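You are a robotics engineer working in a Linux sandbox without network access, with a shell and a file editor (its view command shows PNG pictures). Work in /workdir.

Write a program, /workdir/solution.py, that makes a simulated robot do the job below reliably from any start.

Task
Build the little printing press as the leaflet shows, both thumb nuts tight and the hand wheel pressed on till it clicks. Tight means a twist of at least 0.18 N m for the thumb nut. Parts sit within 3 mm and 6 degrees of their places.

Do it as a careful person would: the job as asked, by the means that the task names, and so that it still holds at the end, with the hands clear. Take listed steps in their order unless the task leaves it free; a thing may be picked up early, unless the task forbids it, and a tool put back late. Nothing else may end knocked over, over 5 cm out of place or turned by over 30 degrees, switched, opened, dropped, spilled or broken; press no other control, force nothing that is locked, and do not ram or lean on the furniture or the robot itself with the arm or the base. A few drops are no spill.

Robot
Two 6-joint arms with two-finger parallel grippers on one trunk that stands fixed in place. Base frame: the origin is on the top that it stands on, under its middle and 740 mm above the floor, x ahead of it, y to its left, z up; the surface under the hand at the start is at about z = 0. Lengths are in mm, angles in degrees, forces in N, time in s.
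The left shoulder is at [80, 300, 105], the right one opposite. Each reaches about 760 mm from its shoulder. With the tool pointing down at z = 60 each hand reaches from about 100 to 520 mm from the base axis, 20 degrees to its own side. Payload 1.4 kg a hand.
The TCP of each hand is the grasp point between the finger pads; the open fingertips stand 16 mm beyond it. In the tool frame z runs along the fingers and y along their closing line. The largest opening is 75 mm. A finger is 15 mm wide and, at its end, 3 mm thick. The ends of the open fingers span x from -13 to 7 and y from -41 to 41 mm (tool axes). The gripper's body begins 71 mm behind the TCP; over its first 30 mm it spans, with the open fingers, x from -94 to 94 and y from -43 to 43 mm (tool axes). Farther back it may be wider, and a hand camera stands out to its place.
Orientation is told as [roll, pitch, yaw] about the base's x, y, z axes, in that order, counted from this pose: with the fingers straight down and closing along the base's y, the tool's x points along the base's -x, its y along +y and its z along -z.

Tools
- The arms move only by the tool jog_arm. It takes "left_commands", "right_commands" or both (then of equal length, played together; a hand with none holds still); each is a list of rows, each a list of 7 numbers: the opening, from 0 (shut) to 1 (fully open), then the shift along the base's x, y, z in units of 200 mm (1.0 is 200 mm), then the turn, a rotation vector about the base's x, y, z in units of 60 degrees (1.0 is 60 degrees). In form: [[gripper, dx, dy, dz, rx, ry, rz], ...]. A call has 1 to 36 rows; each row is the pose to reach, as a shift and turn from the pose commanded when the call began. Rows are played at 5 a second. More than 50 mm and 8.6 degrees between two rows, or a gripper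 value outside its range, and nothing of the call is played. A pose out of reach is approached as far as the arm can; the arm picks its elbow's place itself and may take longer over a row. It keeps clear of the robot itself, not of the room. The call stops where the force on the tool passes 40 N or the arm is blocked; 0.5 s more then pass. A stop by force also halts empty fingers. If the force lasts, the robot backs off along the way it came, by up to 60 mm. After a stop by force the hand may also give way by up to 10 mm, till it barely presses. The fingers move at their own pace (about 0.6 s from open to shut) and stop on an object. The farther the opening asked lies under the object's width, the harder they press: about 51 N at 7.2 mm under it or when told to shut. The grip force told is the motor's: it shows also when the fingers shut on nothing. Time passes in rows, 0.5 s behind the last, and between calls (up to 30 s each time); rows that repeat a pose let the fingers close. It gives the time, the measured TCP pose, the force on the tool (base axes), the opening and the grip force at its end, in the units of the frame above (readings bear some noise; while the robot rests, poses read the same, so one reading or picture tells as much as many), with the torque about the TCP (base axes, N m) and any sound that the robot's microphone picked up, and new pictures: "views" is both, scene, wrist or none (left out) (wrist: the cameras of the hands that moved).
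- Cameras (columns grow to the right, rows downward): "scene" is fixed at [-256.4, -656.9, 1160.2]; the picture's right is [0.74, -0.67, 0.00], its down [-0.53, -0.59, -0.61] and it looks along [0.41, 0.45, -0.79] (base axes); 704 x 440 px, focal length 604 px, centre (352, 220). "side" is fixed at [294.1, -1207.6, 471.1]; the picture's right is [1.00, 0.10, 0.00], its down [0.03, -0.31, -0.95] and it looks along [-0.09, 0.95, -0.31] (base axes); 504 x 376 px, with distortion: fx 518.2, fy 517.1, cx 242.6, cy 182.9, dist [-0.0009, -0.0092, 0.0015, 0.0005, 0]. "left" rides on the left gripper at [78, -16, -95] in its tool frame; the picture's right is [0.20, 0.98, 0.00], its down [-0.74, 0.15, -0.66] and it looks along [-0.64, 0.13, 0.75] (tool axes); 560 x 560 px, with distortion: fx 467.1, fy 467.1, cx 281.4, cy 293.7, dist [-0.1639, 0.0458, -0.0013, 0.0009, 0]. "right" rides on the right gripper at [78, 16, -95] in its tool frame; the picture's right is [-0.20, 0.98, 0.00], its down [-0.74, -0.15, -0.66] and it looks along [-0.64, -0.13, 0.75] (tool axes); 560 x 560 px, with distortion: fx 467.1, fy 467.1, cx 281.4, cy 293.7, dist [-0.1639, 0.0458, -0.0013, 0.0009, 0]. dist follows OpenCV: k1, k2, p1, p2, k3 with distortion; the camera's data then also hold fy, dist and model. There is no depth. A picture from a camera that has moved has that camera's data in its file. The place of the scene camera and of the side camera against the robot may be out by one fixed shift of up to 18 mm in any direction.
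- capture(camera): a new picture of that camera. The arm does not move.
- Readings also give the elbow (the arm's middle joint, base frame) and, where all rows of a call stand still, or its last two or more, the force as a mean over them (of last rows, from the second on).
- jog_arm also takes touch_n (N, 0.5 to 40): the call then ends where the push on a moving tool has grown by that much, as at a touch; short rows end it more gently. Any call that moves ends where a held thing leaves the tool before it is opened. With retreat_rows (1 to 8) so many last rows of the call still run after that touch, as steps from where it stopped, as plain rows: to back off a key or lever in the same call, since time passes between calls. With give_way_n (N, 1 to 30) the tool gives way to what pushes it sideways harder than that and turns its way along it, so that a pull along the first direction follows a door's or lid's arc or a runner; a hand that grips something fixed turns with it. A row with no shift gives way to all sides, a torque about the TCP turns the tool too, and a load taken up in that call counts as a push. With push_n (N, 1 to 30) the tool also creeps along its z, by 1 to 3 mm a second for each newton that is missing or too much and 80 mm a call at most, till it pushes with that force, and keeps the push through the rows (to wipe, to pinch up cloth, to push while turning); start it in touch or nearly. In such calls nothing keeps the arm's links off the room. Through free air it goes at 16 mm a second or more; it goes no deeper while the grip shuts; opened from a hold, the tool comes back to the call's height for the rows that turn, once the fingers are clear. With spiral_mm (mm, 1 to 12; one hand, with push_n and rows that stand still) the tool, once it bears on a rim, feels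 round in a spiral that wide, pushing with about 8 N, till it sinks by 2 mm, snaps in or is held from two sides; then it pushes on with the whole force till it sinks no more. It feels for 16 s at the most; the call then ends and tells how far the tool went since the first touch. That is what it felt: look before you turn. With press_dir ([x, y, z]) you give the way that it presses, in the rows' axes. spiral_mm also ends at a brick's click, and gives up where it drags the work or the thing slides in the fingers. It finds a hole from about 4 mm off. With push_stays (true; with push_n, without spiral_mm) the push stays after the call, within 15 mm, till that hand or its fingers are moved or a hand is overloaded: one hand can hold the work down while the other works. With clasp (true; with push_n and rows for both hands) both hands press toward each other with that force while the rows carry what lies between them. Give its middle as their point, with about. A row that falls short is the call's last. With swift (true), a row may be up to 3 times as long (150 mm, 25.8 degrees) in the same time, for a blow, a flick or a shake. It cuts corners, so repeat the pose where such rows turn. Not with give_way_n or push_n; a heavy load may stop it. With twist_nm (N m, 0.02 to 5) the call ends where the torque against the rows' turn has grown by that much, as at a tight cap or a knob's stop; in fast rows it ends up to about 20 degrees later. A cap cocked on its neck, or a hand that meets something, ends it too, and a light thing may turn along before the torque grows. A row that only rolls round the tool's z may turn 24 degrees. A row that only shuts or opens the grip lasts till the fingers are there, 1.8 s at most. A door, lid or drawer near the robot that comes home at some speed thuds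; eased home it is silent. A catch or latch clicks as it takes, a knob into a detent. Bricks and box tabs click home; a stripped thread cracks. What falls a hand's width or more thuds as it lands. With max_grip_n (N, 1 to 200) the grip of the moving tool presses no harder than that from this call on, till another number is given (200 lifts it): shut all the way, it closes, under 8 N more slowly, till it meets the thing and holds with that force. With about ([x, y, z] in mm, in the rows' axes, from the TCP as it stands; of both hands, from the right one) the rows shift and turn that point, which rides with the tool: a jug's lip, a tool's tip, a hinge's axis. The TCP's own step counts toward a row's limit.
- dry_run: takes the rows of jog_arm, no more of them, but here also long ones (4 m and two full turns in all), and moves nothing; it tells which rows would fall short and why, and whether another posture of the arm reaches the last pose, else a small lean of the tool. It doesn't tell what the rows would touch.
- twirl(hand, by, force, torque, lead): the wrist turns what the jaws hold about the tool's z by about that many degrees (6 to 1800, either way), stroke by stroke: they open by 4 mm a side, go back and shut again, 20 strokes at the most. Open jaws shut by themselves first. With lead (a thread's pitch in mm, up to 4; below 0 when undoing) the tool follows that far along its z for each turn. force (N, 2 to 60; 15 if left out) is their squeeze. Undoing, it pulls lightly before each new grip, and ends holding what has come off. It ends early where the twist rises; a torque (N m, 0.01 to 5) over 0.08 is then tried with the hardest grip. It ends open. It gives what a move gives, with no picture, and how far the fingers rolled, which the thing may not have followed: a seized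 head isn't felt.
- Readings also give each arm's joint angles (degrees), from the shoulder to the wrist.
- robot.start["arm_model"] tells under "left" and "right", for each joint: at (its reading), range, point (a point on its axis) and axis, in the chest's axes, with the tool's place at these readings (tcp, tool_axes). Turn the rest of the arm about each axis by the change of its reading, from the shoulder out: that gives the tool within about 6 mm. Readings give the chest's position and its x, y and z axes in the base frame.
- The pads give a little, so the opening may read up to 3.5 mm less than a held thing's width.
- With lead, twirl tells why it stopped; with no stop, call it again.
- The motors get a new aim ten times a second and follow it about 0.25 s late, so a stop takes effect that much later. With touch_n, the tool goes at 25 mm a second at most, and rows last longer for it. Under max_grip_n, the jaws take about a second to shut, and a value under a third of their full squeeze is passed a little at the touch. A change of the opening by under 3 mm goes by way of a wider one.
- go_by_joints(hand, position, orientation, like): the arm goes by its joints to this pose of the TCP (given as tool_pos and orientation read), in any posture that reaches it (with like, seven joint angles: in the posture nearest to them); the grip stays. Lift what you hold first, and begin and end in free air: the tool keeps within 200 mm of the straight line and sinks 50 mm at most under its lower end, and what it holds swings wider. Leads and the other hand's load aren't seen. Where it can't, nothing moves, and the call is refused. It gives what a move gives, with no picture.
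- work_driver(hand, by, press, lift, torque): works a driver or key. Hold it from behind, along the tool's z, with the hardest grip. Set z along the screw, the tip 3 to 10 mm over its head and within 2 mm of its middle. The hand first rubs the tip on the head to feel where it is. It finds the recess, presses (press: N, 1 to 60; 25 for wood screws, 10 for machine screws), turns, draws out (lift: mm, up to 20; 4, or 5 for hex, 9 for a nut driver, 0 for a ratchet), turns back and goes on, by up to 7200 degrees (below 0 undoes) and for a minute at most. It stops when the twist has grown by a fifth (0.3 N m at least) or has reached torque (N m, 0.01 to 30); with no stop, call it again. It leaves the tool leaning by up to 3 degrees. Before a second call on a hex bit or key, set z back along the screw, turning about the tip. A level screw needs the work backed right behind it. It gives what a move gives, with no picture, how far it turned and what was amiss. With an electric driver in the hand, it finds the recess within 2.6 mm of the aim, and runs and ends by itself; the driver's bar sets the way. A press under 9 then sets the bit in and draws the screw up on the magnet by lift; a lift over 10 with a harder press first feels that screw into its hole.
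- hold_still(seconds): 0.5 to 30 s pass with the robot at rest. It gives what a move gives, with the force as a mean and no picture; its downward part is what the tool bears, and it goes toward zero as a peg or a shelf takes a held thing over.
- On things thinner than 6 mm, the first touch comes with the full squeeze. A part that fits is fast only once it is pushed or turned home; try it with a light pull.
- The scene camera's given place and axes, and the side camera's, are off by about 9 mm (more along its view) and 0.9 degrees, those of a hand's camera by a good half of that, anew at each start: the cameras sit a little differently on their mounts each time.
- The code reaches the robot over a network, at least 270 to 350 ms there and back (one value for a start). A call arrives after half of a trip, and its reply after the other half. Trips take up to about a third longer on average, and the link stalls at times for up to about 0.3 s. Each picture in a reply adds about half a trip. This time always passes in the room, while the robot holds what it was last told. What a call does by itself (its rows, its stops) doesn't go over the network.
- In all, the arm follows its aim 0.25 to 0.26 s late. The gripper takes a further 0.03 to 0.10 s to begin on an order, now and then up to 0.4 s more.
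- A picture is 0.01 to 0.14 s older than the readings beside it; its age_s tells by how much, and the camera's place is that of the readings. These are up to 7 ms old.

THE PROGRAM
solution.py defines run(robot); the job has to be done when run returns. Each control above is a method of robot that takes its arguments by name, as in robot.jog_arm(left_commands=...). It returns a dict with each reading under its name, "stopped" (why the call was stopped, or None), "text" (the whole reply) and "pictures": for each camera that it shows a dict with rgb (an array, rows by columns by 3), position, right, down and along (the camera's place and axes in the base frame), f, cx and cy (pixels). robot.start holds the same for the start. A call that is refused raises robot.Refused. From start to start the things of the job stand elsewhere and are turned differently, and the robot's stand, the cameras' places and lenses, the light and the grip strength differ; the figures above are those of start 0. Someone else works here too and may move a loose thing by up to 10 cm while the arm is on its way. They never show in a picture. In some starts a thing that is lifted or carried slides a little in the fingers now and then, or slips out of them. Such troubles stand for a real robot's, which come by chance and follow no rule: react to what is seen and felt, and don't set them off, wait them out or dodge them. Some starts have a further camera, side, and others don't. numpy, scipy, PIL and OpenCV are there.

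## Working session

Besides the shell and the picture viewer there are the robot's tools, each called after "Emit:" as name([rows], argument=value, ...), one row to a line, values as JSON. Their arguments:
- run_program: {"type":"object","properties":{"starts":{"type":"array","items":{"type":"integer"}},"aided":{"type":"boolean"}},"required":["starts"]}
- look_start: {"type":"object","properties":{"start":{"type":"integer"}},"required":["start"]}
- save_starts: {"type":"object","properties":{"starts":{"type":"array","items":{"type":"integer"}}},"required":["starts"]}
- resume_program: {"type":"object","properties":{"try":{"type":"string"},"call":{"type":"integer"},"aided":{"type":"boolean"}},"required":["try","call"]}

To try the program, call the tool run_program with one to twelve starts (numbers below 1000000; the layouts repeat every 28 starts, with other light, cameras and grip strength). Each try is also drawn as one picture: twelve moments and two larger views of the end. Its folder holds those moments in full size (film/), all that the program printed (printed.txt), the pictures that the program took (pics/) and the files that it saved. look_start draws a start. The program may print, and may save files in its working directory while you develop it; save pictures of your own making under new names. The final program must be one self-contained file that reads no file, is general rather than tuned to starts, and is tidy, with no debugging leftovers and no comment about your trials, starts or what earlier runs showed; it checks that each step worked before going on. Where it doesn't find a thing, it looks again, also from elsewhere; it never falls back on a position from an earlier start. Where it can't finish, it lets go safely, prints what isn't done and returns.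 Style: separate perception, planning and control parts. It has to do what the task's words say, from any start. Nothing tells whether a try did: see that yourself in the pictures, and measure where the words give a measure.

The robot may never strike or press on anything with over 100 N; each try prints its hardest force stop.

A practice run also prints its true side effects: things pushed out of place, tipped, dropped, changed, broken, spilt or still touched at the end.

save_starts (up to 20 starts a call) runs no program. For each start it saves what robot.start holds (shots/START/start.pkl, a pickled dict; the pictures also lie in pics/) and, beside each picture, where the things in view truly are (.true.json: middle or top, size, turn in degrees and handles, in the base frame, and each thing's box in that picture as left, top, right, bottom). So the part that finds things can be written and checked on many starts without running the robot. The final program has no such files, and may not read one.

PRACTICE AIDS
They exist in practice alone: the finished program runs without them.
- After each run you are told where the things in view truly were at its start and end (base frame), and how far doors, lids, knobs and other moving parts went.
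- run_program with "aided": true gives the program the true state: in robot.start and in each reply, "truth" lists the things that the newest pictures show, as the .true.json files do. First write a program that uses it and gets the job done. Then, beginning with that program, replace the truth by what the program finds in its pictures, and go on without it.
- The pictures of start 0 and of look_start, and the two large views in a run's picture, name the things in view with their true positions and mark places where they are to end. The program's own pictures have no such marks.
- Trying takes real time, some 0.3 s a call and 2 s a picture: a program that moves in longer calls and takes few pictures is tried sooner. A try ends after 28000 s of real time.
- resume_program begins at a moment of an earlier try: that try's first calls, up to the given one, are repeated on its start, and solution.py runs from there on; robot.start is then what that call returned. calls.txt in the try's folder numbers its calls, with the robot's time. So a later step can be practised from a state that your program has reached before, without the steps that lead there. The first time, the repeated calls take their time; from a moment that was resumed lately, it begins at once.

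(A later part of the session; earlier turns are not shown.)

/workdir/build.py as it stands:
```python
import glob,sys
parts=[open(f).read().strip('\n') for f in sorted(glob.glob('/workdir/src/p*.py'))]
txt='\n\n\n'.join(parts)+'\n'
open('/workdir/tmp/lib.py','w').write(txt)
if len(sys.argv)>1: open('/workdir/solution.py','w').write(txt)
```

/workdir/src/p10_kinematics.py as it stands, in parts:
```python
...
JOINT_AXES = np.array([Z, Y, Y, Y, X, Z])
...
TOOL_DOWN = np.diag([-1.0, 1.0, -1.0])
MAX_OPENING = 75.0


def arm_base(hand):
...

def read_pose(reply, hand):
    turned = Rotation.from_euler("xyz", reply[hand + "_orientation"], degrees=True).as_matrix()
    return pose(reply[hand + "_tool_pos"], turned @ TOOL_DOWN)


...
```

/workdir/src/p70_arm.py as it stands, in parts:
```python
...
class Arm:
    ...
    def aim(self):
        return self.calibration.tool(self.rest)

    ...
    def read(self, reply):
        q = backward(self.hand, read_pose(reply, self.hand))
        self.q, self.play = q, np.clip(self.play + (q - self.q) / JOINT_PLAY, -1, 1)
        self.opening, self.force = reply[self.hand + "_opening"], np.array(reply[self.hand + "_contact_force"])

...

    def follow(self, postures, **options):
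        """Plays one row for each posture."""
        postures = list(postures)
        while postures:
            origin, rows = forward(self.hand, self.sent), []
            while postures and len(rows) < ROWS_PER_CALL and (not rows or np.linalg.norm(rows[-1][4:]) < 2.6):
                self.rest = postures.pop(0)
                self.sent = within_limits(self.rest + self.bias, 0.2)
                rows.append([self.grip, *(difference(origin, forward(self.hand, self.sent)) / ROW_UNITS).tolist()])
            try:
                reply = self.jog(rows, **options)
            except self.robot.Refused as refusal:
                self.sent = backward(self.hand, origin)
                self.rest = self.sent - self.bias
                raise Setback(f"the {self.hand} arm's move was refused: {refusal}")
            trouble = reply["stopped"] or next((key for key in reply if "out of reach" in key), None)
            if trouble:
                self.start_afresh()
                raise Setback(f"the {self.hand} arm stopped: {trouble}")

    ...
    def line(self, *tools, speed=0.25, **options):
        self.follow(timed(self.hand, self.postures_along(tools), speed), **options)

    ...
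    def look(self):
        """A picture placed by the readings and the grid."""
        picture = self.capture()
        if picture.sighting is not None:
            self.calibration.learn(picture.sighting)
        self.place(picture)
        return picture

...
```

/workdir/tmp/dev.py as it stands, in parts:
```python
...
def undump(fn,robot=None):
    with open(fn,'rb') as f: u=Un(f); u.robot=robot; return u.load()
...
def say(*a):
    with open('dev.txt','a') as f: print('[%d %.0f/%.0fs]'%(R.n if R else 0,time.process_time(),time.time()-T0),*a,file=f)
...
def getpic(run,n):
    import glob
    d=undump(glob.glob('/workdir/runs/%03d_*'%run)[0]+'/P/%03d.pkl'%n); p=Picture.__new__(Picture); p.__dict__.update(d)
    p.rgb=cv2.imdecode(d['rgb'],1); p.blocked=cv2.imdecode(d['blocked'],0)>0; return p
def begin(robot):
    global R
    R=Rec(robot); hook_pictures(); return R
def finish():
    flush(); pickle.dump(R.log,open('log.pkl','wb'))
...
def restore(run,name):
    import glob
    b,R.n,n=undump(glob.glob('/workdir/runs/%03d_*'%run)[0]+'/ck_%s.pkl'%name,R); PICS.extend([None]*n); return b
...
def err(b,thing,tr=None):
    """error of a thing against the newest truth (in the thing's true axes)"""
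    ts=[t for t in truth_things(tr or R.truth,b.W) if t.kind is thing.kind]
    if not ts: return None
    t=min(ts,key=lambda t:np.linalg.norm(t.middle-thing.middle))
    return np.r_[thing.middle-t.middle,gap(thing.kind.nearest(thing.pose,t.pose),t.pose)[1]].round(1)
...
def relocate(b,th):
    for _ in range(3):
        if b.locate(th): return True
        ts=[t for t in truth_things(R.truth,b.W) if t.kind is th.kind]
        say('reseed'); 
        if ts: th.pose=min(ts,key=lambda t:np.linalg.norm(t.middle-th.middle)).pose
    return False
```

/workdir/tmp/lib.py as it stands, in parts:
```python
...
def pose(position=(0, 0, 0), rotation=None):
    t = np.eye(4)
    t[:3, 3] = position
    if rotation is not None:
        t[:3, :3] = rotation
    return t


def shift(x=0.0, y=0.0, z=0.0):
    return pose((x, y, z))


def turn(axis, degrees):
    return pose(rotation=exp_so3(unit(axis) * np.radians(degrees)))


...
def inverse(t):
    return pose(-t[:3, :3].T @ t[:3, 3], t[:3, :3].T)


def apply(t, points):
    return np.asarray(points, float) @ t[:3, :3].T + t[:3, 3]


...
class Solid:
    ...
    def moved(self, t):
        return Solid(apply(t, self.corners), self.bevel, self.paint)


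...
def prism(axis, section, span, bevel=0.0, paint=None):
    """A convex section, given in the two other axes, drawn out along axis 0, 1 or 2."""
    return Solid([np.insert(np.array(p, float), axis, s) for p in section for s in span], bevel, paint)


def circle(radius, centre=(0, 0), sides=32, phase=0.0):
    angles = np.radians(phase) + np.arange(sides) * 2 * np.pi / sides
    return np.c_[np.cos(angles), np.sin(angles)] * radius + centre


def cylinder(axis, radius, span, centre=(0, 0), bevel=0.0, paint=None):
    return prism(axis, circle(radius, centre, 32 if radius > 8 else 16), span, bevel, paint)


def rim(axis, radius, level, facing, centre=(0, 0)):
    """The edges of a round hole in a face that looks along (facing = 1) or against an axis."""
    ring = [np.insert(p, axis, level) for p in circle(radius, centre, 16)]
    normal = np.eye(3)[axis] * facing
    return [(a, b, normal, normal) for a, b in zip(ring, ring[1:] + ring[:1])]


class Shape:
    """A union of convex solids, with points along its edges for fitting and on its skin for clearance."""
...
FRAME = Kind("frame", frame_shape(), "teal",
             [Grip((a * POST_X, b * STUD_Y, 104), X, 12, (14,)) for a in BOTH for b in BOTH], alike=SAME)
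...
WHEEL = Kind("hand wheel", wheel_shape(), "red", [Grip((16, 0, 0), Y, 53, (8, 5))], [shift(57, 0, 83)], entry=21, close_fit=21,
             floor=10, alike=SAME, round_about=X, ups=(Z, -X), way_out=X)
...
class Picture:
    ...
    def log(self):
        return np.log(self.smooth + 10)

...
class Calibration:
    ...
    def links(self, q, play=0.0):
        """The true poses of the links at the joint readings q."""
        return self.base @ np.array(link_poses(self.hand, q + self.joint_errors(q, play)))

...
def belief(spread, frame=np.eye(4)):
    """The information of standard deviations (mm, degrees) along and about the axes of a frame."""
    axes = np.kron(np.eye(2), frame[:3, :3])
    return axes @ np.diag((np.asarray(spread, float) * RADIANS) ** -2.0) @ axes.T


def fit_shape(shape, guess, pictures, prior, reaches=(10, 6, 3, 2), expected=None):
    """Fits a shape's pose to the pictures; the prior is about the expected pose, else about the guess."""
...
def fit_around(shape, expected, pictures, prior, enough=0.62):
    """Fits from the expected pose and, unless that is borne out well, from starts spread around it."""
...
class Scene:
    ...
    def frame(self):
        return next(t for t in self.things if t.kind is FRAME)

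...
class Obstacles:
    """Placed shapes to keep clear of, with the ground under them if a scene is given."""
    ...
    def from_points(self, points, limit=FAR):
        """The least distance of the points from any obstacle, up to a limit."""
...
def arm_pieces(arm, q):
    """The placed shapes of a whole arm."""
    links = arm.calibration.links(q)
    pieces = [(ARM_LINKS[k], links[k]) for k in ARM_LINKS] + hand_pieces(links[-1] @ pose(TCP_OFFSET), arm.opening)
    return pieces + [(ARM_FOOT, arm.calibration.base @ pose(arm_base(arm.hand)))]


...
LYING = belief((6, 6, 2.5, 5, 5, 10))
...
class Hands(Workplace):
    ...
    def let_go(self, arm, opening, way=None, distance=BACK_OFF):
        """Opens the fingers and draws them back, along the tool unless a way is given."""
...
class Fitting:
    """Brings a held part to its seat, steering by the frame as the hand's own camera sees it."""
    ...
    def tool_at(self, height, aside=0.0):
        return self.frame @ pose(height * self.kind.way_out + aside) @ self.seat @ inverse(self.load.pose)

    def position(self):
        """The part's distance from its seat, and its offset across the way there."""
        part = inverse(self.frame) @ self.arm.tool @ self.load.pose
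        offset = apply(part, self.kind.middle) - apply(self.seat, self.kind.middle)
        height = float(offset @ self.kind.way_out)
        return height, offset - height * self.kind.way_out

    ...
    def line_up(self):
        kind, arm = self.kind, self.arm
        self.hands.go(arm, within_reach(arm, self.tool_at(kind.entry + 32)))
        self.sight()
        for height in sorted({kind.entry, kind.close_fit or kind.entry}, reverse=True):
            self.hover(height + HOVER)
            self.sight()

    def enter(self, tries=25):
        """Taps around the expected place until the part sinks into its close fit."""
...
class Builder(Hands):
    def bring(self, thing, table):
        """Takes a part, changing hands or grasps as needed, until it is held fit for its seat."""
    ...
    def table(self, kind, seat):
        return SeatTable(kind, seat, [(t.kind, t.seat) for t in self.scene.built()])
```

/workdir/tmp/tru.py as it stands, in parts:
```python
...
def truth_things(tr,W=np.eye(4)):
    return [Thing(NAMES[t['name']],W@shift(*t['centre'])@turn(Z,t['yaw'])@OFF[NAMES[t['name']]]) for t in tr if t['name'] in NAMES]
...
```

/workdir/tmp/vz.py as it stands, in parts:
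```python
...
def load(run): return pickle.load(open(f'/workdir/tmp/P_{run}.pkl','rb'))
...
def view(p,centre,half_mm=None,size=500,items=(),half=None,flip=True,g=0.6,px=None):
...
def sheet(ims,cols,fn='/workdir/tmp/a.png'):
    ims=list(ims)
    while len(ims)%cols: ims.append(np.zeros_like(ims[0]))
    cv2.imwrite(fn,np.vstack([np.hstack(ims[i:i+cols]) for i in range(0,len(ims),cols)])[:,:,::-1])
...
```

```bash
cd /workdir && python3 - <<'E'
import re
def sub(fn,a,b,c=1):
    s=open(fn).read(); assert a in s,(fn,a); open(fn,'w').write(s.replace(a,b,c))
sub('src/p10_kinematics.py','MAX_OPENING = 75.0\n','MAX_OPENING = 75.0\nSTIFFNESS = np.array([80, 80, 80, 10, 10, 10.0])     # of the joints, in N m per radian\n')
sub('src/p10_kinematics.py','def read_pose(','''def thrust(links, point, force):
    """How far the joints have to be commanded past their places to push with a force (N) at a point."""
    levers = [np.cross(link[:3, :3] @ axis, point - link[:3, 3]) / 1000 for link, axis in zip(links, JOINT_AXES)]
    return np.array(levers) @ force / STIFFNESS


def read_pose(''')
sub('src/p70_arm.py','''    def follow(self, postures, **options):
        """Plays one row for each posture."""
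        postures = list(postures)
        while postures:''','''    def follow(self, postures, grips=None, **options):
        """Plays one row for each posture."""
        postures, grips = list(postures), list(grips or [self.grip] * len(postures))
        while postures:''')
sub('src/p70_arm.py','''                self.rest = postures.pop(0)
''','''                self.rest, self.grip = postures.pop(0), grips.pop(0)
''')
E
python3 build.py; cat > /tmp/edit.py <<'E'
def sub(fn,a,b,c=1):
    fn='/workdir/'+fn; s=open(fn).read(); assert a in s,(fn,a); open(fn,'w').write(s.replace(a,b,c))
E
cp /tmp/edit.py tmp/edit.py
cat > solution.py <<'E'
import sys; sys.path.insert(0,'/workdir/tmp')
from dev import *
def tru(name):
    f=[t for t in truth_things(R.truth) if t.kind is FRAME]
    out=[]
    for t in R.truth:
        if name in t['name'] and t['centre'][2]>70: out.append((apply(inverse(f[0].pose),t['centre']).round(1).tolist() if f else t['centre'],t['yaw'],t['tilt']))
    return out,[(t['centre'],t['yaw'],t['tilt']) for t in R.truth if t['name']=='press frame']
KNOWN=set()
def sounds():
    new={k:v for k,v in R.last.items() if not k.startswith(('left','right','chest')) and k not in('t','text','truth','pictures','stopped','taken')}; return new
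def run(robot):
    R=begin(robot); globals()['R']=R
    try:
        b=restore(19,'bridge0')
        th=[t for t in b.scene.things if t.kind is WHEEL][0]
        ok=relocate(b,th); say(th.kind.name,ok,err(b,th))
        tb=b.table(WHEEL,WHEEL.seats[0]); h=b.bring(th,tb); f=Fitting(b,h); f.line_up(); arm=f.arm
        b.look(arm); say(tru('wheel'),tru('black'))
        aside=f.enter(); say('in',f.position())
        out=f.frame[:3,0]
        for hh in (10,5,0):
            arm.line(f.tool_at(hh,aside),speed=0.1); say(hh,f.position(),arm.force,sounds()); b.look(arm); say(tru('wheel'),tru('black'))
        base=arm.rest; links=arm.calibration.links(base); pt=apply(arm.aim@f.load.pose,WHEEL.middle); before=0
        for F in (2,4,6,8,10,12,14,17,20,23,26):
            d=thrust(links,pt,-out*F); 
            arm.follow([base+thrust(links,pt,-out*x) for x in np.linspace(before,F,5)[1:]]); before=F
            s=sounds(); say('F',F,np.degrees(d).round(1),f.position(),arm.force,R.last[arm.hand+'_moment'],s); b.look(arm); say('   ',tru('wheel'),tru('black'))
            if s: say(R.last['text'][:300]); break
        arm.follow([base+thrust(links,pt,-out*x) for x in np.linspace(before,-5,12)[1:]]); say('pull',f.position(),arm.force); b.look(arm); say('   ',tru('wheel'),tru('black'))
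        arm.follow([base+thrust(links,pt,-out*x) for x in np.linspace(-5,0,4)[1:]])
        b.let_go(arm,62); b.look(arm); say('   ',tru('wheel'),tru('black'))
    except Exception: say(traceback.format_exc())
    finish()
E
python3 tmp/mock.py 19 bridge0 2500 | cut -c1-250
```

```text
37.0, 73.0], 179.0, 0)]) ([], [([211.0, 137.0, 73.0], 179.0, 0)])
[452 6/4s] F 4 [-1.3  0.   0.   0.1  3.8 -0. ] (-19.709546785918022, array([0.  , 1.78, 4.53])) [0 0 0] [0, 0, 0] {}
[453 6/4s]     ([], [([211.0, 137.0, 73.0], 179.0, 0)]) ([], [([211.0, 137.0, 73.0], 179.0, 0)])
[454 6/4s] F 6 [-1.9  0.   0.   0.2  5.7 -0. ] (-29.793806604562207, array([0.  , 2.97, 7.25])) [0 0 0] [0, 0, 0] {}
[455 6/4s]     ([], [([211.0, 137.0, 73.0], 179.0, 0)]) ([], [([211.0, 137.0, 73.0], 179.0, 0)])
[456 6/4s] F 8 [-2.5  0.   0.   0.2  7.7 -0. ] (-39.76755903119917, array([ 0.  ,  4.3 , 10.14])) [0 0 0] [0, 0, 0] {}
[457 6/4s]     ([], [([211.0, 137.0, 73.0], 179.0, 0)]) ([], [([211.0, 137.0, 73.0], 179.0, 0)])
[458 6/4s] F 10 [-3.1  0.   0.1  0.3  9.6 -0. ] (-49.62299068440023, array([ 0.  ,  5.8 , 13.21])) [0 0 0] [0, 0, 0] {}
[459 6/4s]     ([], [([211.0, 137.0, 73.0], 179.0, 0)]) ([], [([211.0, 137.0, 73.0], 179.0, 0)])
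[460 6/4s] F 12 [-3.8  0.1  0.1  0.3 11.5 -0. ] (-59.352344338016024, array([ 0.  ,  7.44, 16.44])) [0 0 0] [0, 0, 0] {}
[461 6/4s]     ([], [([211.0, 137.0, 73.0], 179.0, 0)]) ([], [([211.0, 137.0, 73.0], 179.0, 0)])
[462 6/4s] F 14 [-4.4  0.1  0.1  0.4 13.4 -0. ] (-68.94829955457662, array([ 0.  ,  9.24, 19.84])) [0 0 0] [0, 0, 0] {}
[463 6/4s]     ([], [([211.0, 137.0, 73.0], 179.0, 0)]) ([], [([211.0, 137.0, 73.0], 179.0, 0)])
[464 6/4s] F 17 [-5.3  0.1  0.1  0.5 16.3 -0. ] (-83.07654012274101, array([ 0.  , 12.19, 25.24])) [0 0 0] [0, 0, 0] {}
[465 6/4s]     ([], [([211.0, 137.0, 73.0], 179.0, 0)]) ([], [([211.0, 137.0, 73.0], 179.0, 0)])
[466 6/4s] F 20 [-6.3  0.1  0.1  0.6 19.2 -0. ] (-96.86548877583243, array([ 0.  , 15.44, 30.98])) [0 0 0] [0, 0, 0] {}
[467 6/4s]     ([], [([211.0, 137.0, 73.0], 179.0, 0)]) ([], [([211.0, 137.0, 73.0], 179.0, 0)])
[468 6/4s] F 23 [-7.2  0.1  0.1  0.6 22.  -0. ] (-110.29331811276701, array([ 0.  , 18.97, 37.06])) [0 0 0] [0, 0, 0] {}
[469 6/4s]     ([], [([211.0, 137.0, 73.0], 179.0, 0)]) ([], [([211.0, 137.0, 73.0], 179.0, 0)])
[470 6/4s] F 26 [-8.1  0.1  0.2  0.7 24.9 -0. ] (-123.33956790329094, array([ 0.  , 22.77, 43.46])) [0 0 0] [0, 0, 0] {}
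[471 6/4s]     ([], [([211.0, 137.0, 73.0], 179.0, 0)]) ([], [([211.0, 137.0, 73.0], 179.0, 0)])
[472 6/4s] pull (25.14597962738972, array([ 0.  , -1.34, -5.4 ])) [0 0 0]
[473 6/4s]     ([], [([211.0, 137.0, 73.0], 179.0, 0)]) ([], [([211.0, 137.0, 73.0], 179.0, 0)])
[478 6/4s]     ([], [([211.0, 137.0, 73.0], 179.0, 0)]) ([], [([211.0, 137.0, 73.0], 179.0, 0)])
```

Emit:
resume_program(try="019_start1", call=413, aided=true)

```text
start 1: the program ran to its end; ended at 1004 s after 18 calls; force stops 0; side effects: rp wheel is still touched; picture: runs/022_start1/film.png
truly, at the start (base frame, mm): press frame middle [211.0, 137.0, 73.0], turned 179.0 degrees; brass lower bearing middle [334.0, 54.0, 18.0], turned 138.0 degrees; white upper bearing middle [224.0, -132.0, 26.0], turned -158.0 degrees; brass lower bearing middle [483.0, 34.0, 18.0], turned -68.0 degrees; white upper bearing middle [550.0, -228.0, 26.0], turned 146.0 degrees; steel roller middle [266.0, 316.0, 22.0], turned -179.0 degrees; black rubber roller middle [277.0, -94.0, 22.0], turned -179.0 degrees; press bed middle [355.0, 529.0, 23.0], turned -143.0 degrees; red felt pad middle [413.0, 374.0, 16.0], turned -89.0 degrees; teal top bridge middle [458.0, -215.0, 18.0], turned -89.0 degrees; thumb nut middle [401.0, 157.0, 14.0], turned -176.0 degrees; thumb nut middle [500.0, -13.0, 14.0], turned 94.0 degrees; red hand wheel middle [335.0, -264.0, 33.0], turned 1.0 degrees; grey work board middle [459.0, 121.0, 7.0], turned -89.0 degrees; yellow t-shirt middle [351.0, -539.0, 33.0]; leaflet middle [618.0, 125.0, 139.0], turned -89.0 degrees
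truly, at the end (base frame, mm): press frame middle [211.0, 137.0, 73.0], turned 179.0 degrees; white upper bearing middle [257.0, 136.0, 103.0], turned 179.0 degrees; brass lower bearing middle [165.0, 138.0, 41.0], turned -1.0 degrees; white upper bearing middle [165.0, 138.0, 103.0], turned 179.0 degrees; steel roller middle [211.0, 137.0, 47.0], turned -91.0 degrees; black rubber roller middle [200.0, 137.0, 89.0], turned 89.0 degrees; press bed middle [212.0, 139.0, 74.0], turned 179.0 degrees; red felt pad middle [211.0, 136.0, 71.0], turned 179.0 degrees; teal top bridge middle [211.0, 137.0, 128.0], turned 179.0 degrees; thumb nut middle [401.0, 157.0, 14.0], turned -176.0 degrees; thumb nut middle [500.0, -13.0, 14.0], turned 94.0 degrees; red hand wheel middle [102.0, 153.0, 202.0], turned 115.0 degrees; grey work board middle [459.0, 121.0, 7.0], turned -89.0 degrees
```

```bash
cd /workdir && cat runs/022_start1/dev.txt | cut -c1-230 | sed 's/array//g'
```

```text
[418 3/18s] hand wheel True [-2.8  1.8 -0.9  0.1]
[418 3/18s]   plan ['r tcp[ 351. -284.   40.] lean8 w53 q[ -8.   2. 123.  52.  -9.  83.] g[16.  0.  8.]', 'r tcp[164. 126.  97.] lean8 w53 q[ 90.  38.  59.  77.   5. -87.] g[16.  0.  8.]']
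[421 4/26s]   pregrasp 0.49 242 [-0.63 -0.74  0.1   0.14  1.14 -0.26]
[427 4/36s]   closed 52.9 53 [ 1.24 -0.48  0.07 -0.09 -0.49 -0.13]
[429 5/44s]   in hand 0.45 210 [ 0.62 -0.12 -0.6   0.39  0.59 -0.73] 52.9
[429 5/44s]   plan ['r tcp[164. 126.  97.] lean7 w53 q[ 90.  39.  59.  78.   4. -86.] g[16. -0.  8.]']
[431 7/73s] Traceback (most recent call last):
  File "solution.py", line 18, in run
    tb=b.table(WHEEL,WHEEL.seats[0]); h=b.bring(th,tb); f=Fitting(b,h); f.line_up(); arm=f.arm
                                                                        ~~~~~~~~~^^
  File "/workdir/tmp/lib.py", line 1862, in line_up
    self.hands.go(arm, within_reach(arm, self.tool_at(kind.entry + 32)))
    ~~~~~~~~~~~~~^^^^^^^^^^^^^^^^^^^^^^^^^^^^^^^^^^^^^^^^^^^^^^^^^^^^^^^
  File "/workdir/tmp/lib.py", line 1648, in go
    arm.travel(path, 0.6 if arm.load else 1.0)
    ~~~~~~~~~~^^^^^^^^^^^^^^^^^^^^^^^^^^^^^^^^
  File "/workdir/tmp/lib.py", line 1561, in travel
    self.follow(timed(self.hand, [self.rest, *path[1:]], speed))
    ~~~~~~~~~~~^^^^^^^^^^^^^^^^^^^^^^^^^^^^^^^^^^^^^^^^^^^^^^^^^
  File "/workdir/tmp/lib.py", line 1556, in follow
    raise Setback(f"the {self.hand} arm stopped: {trouble}")
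lib.Setback: the right arm stopped: right hand out of reach, approached as far as the arm can
```

```bash
cd /workdir && python3 - <<'E'
import pickle
L=pickle.load(open('/workdir/runs/022_start1/log.pkl','rb'))
print(L[-1][3]['text'][:1200]); print(len(L[-1][2]['right_commands']), L[-2][3]['right_joint angles'])
E
```

```text
t: 1003.9
left_tool_pos: [246.5, 368.5, 249.0]
left_orientation: [0.0, -39.8, 19.9]
left_contact_force: [-1.0, 0.5, 0.0]
left_moment: [-0.01, 0.02, -0.03]
left_opening: 23.9
left_grasp_force: 0.1
left_joint angles: [-20.2, -34.9, 0.0, 104.9, 70.2, 89.8, -0.2]
left_elbow: [-60.0, 257.8, 324.1]
right_tool_pos: [80.4, 165.1, 221.4]
right_orientation: [-21.4, -3.1, 166.3]
right_contact_force: [-2.1, 6.2, 3.9]
right_moment: [-0.04, -0.01, -0.08]
right_opening: 52.9
right_grasp_force: 54.0
right_joint angles: [93.9, 34.5, 0.0, 39.6, 84.6, 93.6, -72.5]
right_elbow: [48.7, -129.0, 321.5]
right hand out of reach, approached as far as the arm can: row 35 (row 35: the arm would meet the other arm; short by 10.0 mm and 3.0 degrees)
right joints allow a turn about the tool's z of: [10.0, -40.0]
chest position: [-0.2, -0.0, 105.0]
chest axes: [[1.0, 0.0, 0.0], [0.0, 1.0, 0.0], [0.0, 0.0, 1.0]]
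36 [38.2, 16.0, 0.0, 65.6, 83.9, 86.5, 11.8]
```

View /workdir/runs/022_start1/film.png

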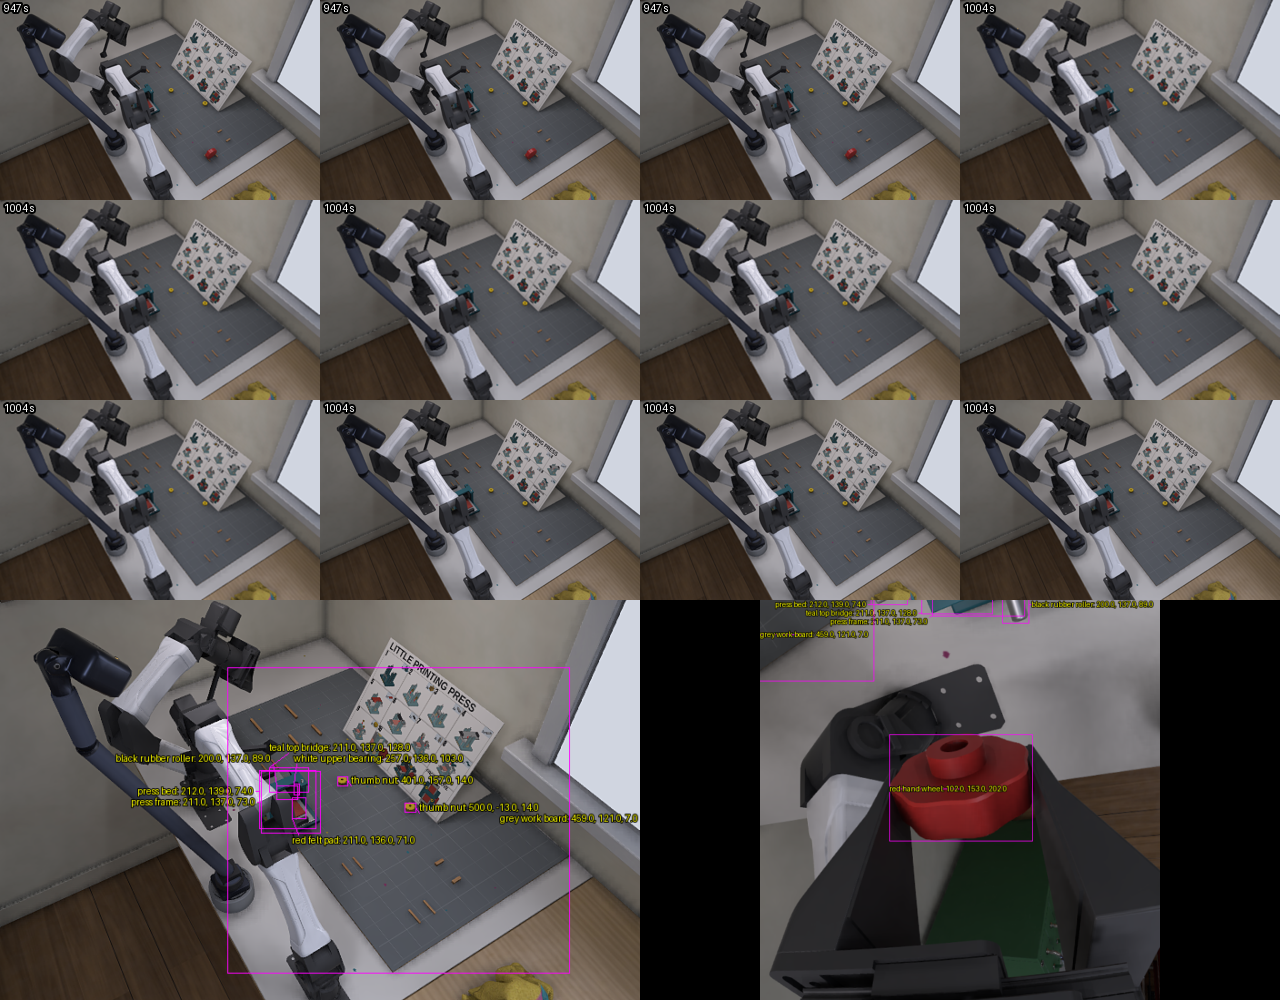

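```bash
cd /workdir/tmp && ls ../runs/022_start1/P && cat > v9.py <<'E'
from dev import *
from vz import *
import glob
L=pickle.load(open('/workdir/runs/022_start1/log.pkl','rb'))
b,n,_=undump('/workdir/runs/019_start1/ck_bridge0.pkl')
l,r=b.arms; 
for a in b.arms: a.read(L[-1][3]); a.calibration.values[:]=0
P=arm_pieces(l,l.q)
for i,pc in enumerate(P):
    print(i,[round(Obstacles([pc]).from_points(apply(t,Shape(s.solids,step=50,grain=10).skin),200)) for s,t in arm_pieces(r,r.q)])
ns=sorted(int(f[-7:-4]) for f in glob.glob('/workdir/runs/022_start1/P/*'))
ims=[]
for k in ns:
    p=getpic(22,k); c=apply(p.tool,(0,0,8)) if k==ns[-1] else apply(b.W,(335,-264,33))
    ims.append(view(p,c,45,500))
sheet(ims,2)
E
python3 v9.py
```

```text
086.pkl
087.pkl
088.pkl
089.pkl
0 [200, 101, 30, 31, 71, 61, 102, 17, 78, 200]
1 [200, 101, 30, 31, 71, 74, 102, 17, 78, 200]
2 [200, 116, 76, 121, 116, 174, 200, 129, 181, 200]
3 [200, 197, 133, 103, 109, 156, 190, 112, 163, 200]
4 [200, 163, 102, 72, 90, 69, 112, 59, 110, 200]
5 [200, 200, 200, 161, 136, 152, 186, 136, 200, 200]
6 [200, 200, 200, 161, 200, 152, 200, 136, 200, 200]
7 [200, 200, 160, 112, 94, 155, 189, 109, 161, 200]
8 [200, 200, 163, 121, 140, 155, 200, 114, 200, 200]
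9 [200, 200, 197, 143, 160, 81, 108, 107, 115, 200]
```

View /workdir/tmp/a.png

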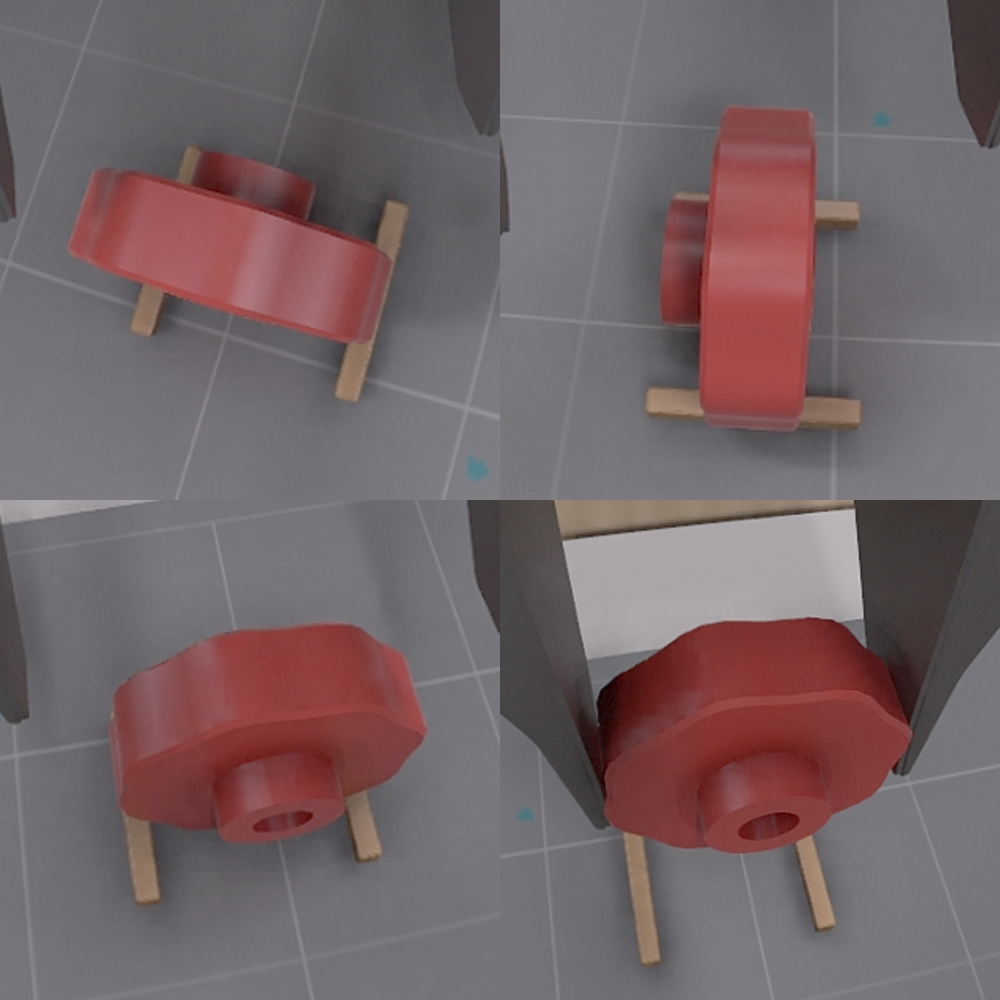

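```bash
cd /workdir/tmp && cat dims.py && cat > d_wheel.py <<'E'
from dev import *
from vz import *
b,n,_=undump('/workdir/runs/019_start1/ck_bridge0.pkl')
P=[getpic(22,k) for k in (86,87,88)]
def shape(R=27.6,half=11,valley=24.8,x0=7.9,x1=24.5,hub=11,bev=1.2,hole=5.25):
    lobe=circle(R,sides=360)[np.array([-half,-half//2,0,half//2,half])]
    v=circle(valley,sides=12)[[1,-1]]
    sec=np.vstack([lobe,v,[[0,0]]])
    return Shape([prism(0,sec,(x0,x1),bev,'red').moved(turn(X,a)) for a in range(0,360,60)]+[cylinder(0,hub,(0,9),bevel=.3,paint='red')],rim(0,hole,0,-1))
t=[x for x in b.scene.things if x.kind is WHEEL][0].pose
t=fit_around(WHEEL.shape,t,P,LYING).pose
best=dict(R=27.6,half=11,valley=24.8,x0=7.9,x1=24.5,hub=11,bev=1.2,hole=5.25)
def sc(d):
    f=fit_shape(shape(**d),t,P,LYING,(5,3,2)); return f.score,f
s,f=sc(best); t=f.pose; print(s)
for it in range(3):
  for k,st in dict(R=.3,half=2,valley=.4,x0=.3,x1=.3,hub=.2,bev=.4,hole=.15).items():
    for sg in (1,-1):
        d=dict(best); d[k]+=sg*st
        if d[k]<=0: continue
        s2,f2=sc(d)
        if s2>s: s,best,t=s2,d,f2.pose; break
  print(s,best)
sh=shape(**best); print(t)
N=[getpic(21,k) for k in (86,88,90)]
sheet([view(p,t[:3,3],45,500,[(sh,t)]) for p in P]+[view(N[0],apply(b.W,(401,157,14)),22,500),view(N[1],apply(b.W,(401,157,14)),22,500),view(N[2],apply(N[2].tool,(0,0,12)),25,500)],3)
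E
python3 d_wheel.py
```

```text
from vz import *
from scipy.spatial import cKDTree
def fit_dims(make,P,inst,free,spread=(3,3,1,1,1,3),reaches=(10,8,6,4,3,2,2,2),sig=2.):
    """inst: list of [pose,pictures]; P dict"""
    P=dict(P); P0=dict(P); n=len(free)
    for reach in reaches:
        S=make(**P); key=lambda s:np.c_[s.points,(s.n1+s.n2)*8,s.owner*50]
        D=[]
        for k in free:
            S2=make(**{**P,k:P[k]+.05}); j=cKDTree(key(S2)).query(key(S))[1]
            d=(S2.points[j]-S.points); d-=S.tangent*(d*S.tangent).sum(1)[:,None]; d[np.linalg.norm(d,axis=1)>.3]=0
            D.append((d/.05,(S2.bevel[j]-S.bevel)/.05))
        N=n+6*len(inst); rows=[];offs=[];wor=[];tr=[]
        for ii,(t,pics,*rest) in enumerate(inst):
            for p in pics:
                o=outline(S,t,p)
                if len(o.index)<4: continue
                of,w=edge_peaks(p,o,reach); J=np.zeros((len(of),N)); J[:,n+6*ii:n+6*ii+6]=o.slopes
                i=o.index; m=unit(o.slopes[:,:3])@t[:3,:3]; nn=S.n1[i]+S.n2[i]
                rd=np.where(o.contour[:,None],m,unit(nn))-nn/(1+(S.n1[i]*S.n2[i]).sum(1))[:,None]
                for c,(d,db) in enumerate(D): J[:,c]=(((d[i]+db[i,None]*rd)@t[:3,:3].T)*o.slopes[:,:3]).sum(1)
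                rows.append(J);offs.append(of);wor.append(w);tr.append(np.where(o.contour,1,.4))
        J=np.vstack(rows);of=np.vstack(offs);w=np.vstack(wor);tr=np.concatenate(tr)
        pr=np.r_[[sig**-2]*n,np.concatenate([(np.array(r[2] if len(r)>2 else spread)*RADIANS)**-2. for r in inst])]; x=np.zeros(N)
        pull=np.r_[[(P0[k]-P[k])/sig**2 for k in free],np.zeros(N-n)]
        for width in reach*np.array([.8,.6,.45,.35,.3]):
            ch=w*np.exp(-.5*((of-(J@x)[:,None])/width)**2); ch*=(tr/(ch.sum(1)+.25))[:,None]/(.3+width)**2*.4
            H=(J.T*ch.sum(1))@J+np.diag(pr); x=np.linalg.solve(H,J.T@(ch*of).sum(1)+pull)
        for c,k in enumerate(free): P[k]+=x[c]
        for ii,r in enumerate(inst): r[0]=displaced(r[0],x[n+6*ii:n+6*ii+6])
    sd=np.sqrt(np.diag(np.linalg.inv(H)))
    sc=((w*np.exp(-.5*((of-(J@x)[:,None])/.9)**2)).max(1)@tr)/tr.sum()
    print('score %.2f'%sc,' '.join(f'{k}={P[k]:.2f}({sd[c]:.2f})' for c,k in enumerate(free)))
    return P
def finger0(): return Shape([Solid([(7,0,16),(-8,0,16),(7,3,16),(-8,3,16),(7,0,-66),(7,26,-54),(7,26,-66),(-55,0,-35),(-55,17,-35),(-80,0,-66),(-80,26,-66)])])
FS=finger0(); FS2=Shape([Solid(s.corners*[1,-1,1]) for s in FS.solids])
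def addfingers(p,cal):
    tool=p.pose@inverse(cal.mount); w=(p.opening or 75)/2
    p.occluders=[(FS,tool@shift(y=w),1.5),(FS2,tool@shift(y=-w),1.5)]
def loadf(run):
    cals,pics,Ws,tr,tr2=load(run)
    for i in pics:
        for h,p in pics[i].items(): addfingers(p,cals[h])
    return cals,pics,Ws['left'][0],tr,tr2
def seeing(pics,c,maxd=330,m=40):
    out=[]
    for i in pics:
        for h,p in pics[i].items():
            p.id=(i,h)
            if np.linalg.norm(p.pose[:3,3]-c)<maxd and p.frames(p.project(np.array(c)),m) and not any(s.hides(apply(inverse(t),p.pose[:3,3]),apply(inverse(t),[c]),0)[0] for s,t,_ in p.occluders): out.append(p)
    return out
def tget(tr,name,k=0): return [t for t in tr if t['name']==name][k]
0.6472873264294751
0.7516938242570899 {'R': 27.6, 'half': 9, 'valley': 24.8, 'x0': 8.200000000000001, 'x1': 24.2, 'hub': 10.8, 'bev': 1.6, 'hole': 5.25}
0.7663395117603264 {'R': 27.6, 'half': 11, 'valley': 24.8, 'x0': 8.200000000000001, 'x1': 24.2, 'hub': 10.600000000000001, 'bev': 1.6, 'hole': 5.25}
0.7895906593556375 {'R': 27.3, 'half': 13, 'valley': 25.2, 'x0': 8.200000000000001, 'x1': 24.2, 'hub': 10.600000000000001, 'bev': 1.6, 'hole': 5.25}
[[  -0.      1.      0.06  350.68]
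 [  -1.     -0.      0.01 -268.67]
 [   0.01   -0.06    1.     33.34]
 [   0.      0.      0.      1.  ]]
```

View /workdir/tmp/a.png

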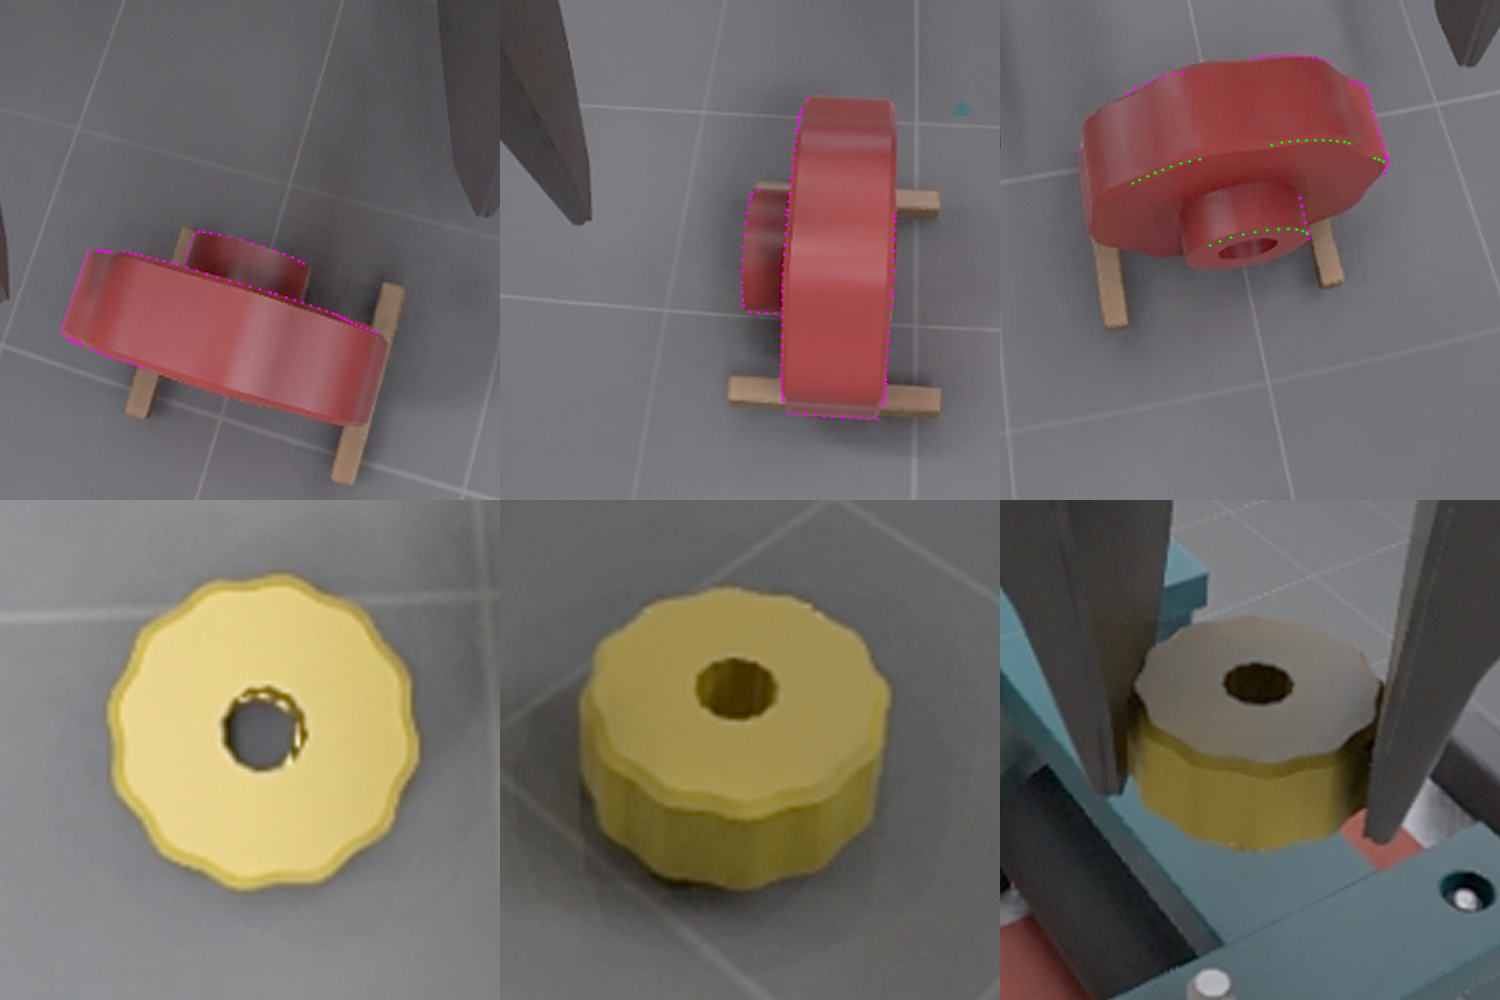

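```bash
cd /workdir/tmp && sed -i 's/^def shape(/for p in P: p.occluders=[o for o in p.occluders if o[0] is not WHEEL.shape]\ndef shape(/; s/range(3)/range(4)/' d_wheel.py && python3 d_wheel.py
```

```text
0.583116985374402
0.7206774086534742 {'R': 27.6, 'half': 13, 'valley': 25.2, 'x0': 8.200000000000001, 'x1': 24.2, 'hub': 10.8, 'bev': 1.2, 'hole': 5.4}
0.731899812177765 {'R': 27.6, 'half': 13, 'valley': 25.599999999999998, 'x0': 8.200000000000001, 'x1': 24.2, 'hub': 10.8, 'bev': 1.2, 'hole': 5.550000000000001}
0.7469008633370289 {'R': 27.6, 'half': 13, 'valley': 25.999999999999996, 'x0': 8.200000000000001, 'x1': 24.2, 'hub': 10.8, 'bev': 1.6, 'hole': 5.550000000000001}
0.7550609096580406 {'R': 27.6, 'half': 15, 'valley': 26.399999999999995, 'x0': 8.200000000000001, 'x1': 24.2, 'hub': 10.8, 'bev': 2.0, 'hole': 5.4}
[[  -0.      0.94    0.34  351.  ]
 [  -1.     -0.      0.   -268.68]
 [   0.     -0.34    0.94   33.21]
 [   0.      0.      0.      1.  ]]
```

```bash
cd /workdir/tmp && cat > d_wheel.py <<'E'
from dev import *
from vz import *
b,n,_=undump('/workdir/runs/019_start1/ck_bridge0.pkl')
P=[getpic(22,k) for k in (86,87,88)]; H=getpic(22,89)
for p in P+[H]: p.occluders=[o for o in p.occluders if o[0] is not WHEEL.shape]
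def shape(R=27.4,half=11,valley=25.,x0=8.2,x1=24.2,hub=10.8,bev=1.4,hole=5.3):
    lobe=circle(R,sides=360)[np.array([-half,-half//2,0,half//2,half])]
    v=circle(valley,sides=12)[[1,-1]]
    sec=np.vstack([lobe,v,[[0,0]]])
    return Shape([prism(0,sec,(x0,x1),bev,'red').moved(turn(X,a)) for a in range(0,360,60)]+[cylinder(0,hub,(0,9),bevel=.3,paint='red')],rim(0,hole,0,-1))
t0=shift(350.8,-268.7,33.3)@turn(Z,-90)
for R in (25.5,26,26.5,27,27.5):
    f=fit_shape(Shape([cylinder(0,R,(8.2,24.2),bevel=1.4),cylinder(0,10.8,(0,9),bevel=.3)],rim(0,5.3,0,-1)),t0,P,LYING); print('cyl',R,f.score,f.pose[:3,3])
for roll in range(0,60,6):
    f=fit_shape(shape(),t0@turn(X,roll),P,belief((2,2,2,1,1,1))); print(roll,f.score,f.pose[:3,3],np.degrees(np.arctan2(f.pose[2,1],f.pose[2,2])).round())
sh=shape(); t=fit_shape(sh,t0,P,belief((2,2,2,1,1,1))).pose
sheet([view(p,t[:3,3],45,600,[(sh,t)]) for p in P[1:]],2)
E
python3 d_wheel.py
```

```text
cyl 25.5 0.6033010652475083 [ 351.29 -268.55   34.59]
cyl 26 0.6449738302480381 [ 351.61 -268.49   34.68]
cyl 26.5 0.6642088591291376 [ 351.44 -268.54   34.14]
cyl 27 0.6854662215841453 [ 350.97 -268.63   33.57]
cyl 27.5 0.7358118984724152 [ 350.97 -268.71   33.14]
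0 0.6691473064121607 [ 350.83 -268.63   33.61] -2.0
6 0.6254997686735427 [ 350.91 -268.66   33.67] 4.0
12 0.6126502336096337 [ 351.14 -268.67   33.56] 13.0
18 0.6403662560134158 [ 350.97 -268.68   33.73] 19.0
24 0.6540656565851117 [ 350.94 -268.68   33.65] 25.0
30 0.6686695170456728 [ 350.98 -268.69   33.52] 30.0
36 0.6797624900984449 [ 350.88 -268.68   33.44] 35.0
42 0.6772083058971986 [ 351.01 -268.64   33.51] 44.0
48 0.6808648598428855 [ 350.92 -268.64   33.34] 48.0
54 0.6709106538770493 [ 350.88 -268.63   33.47] 54.0
```

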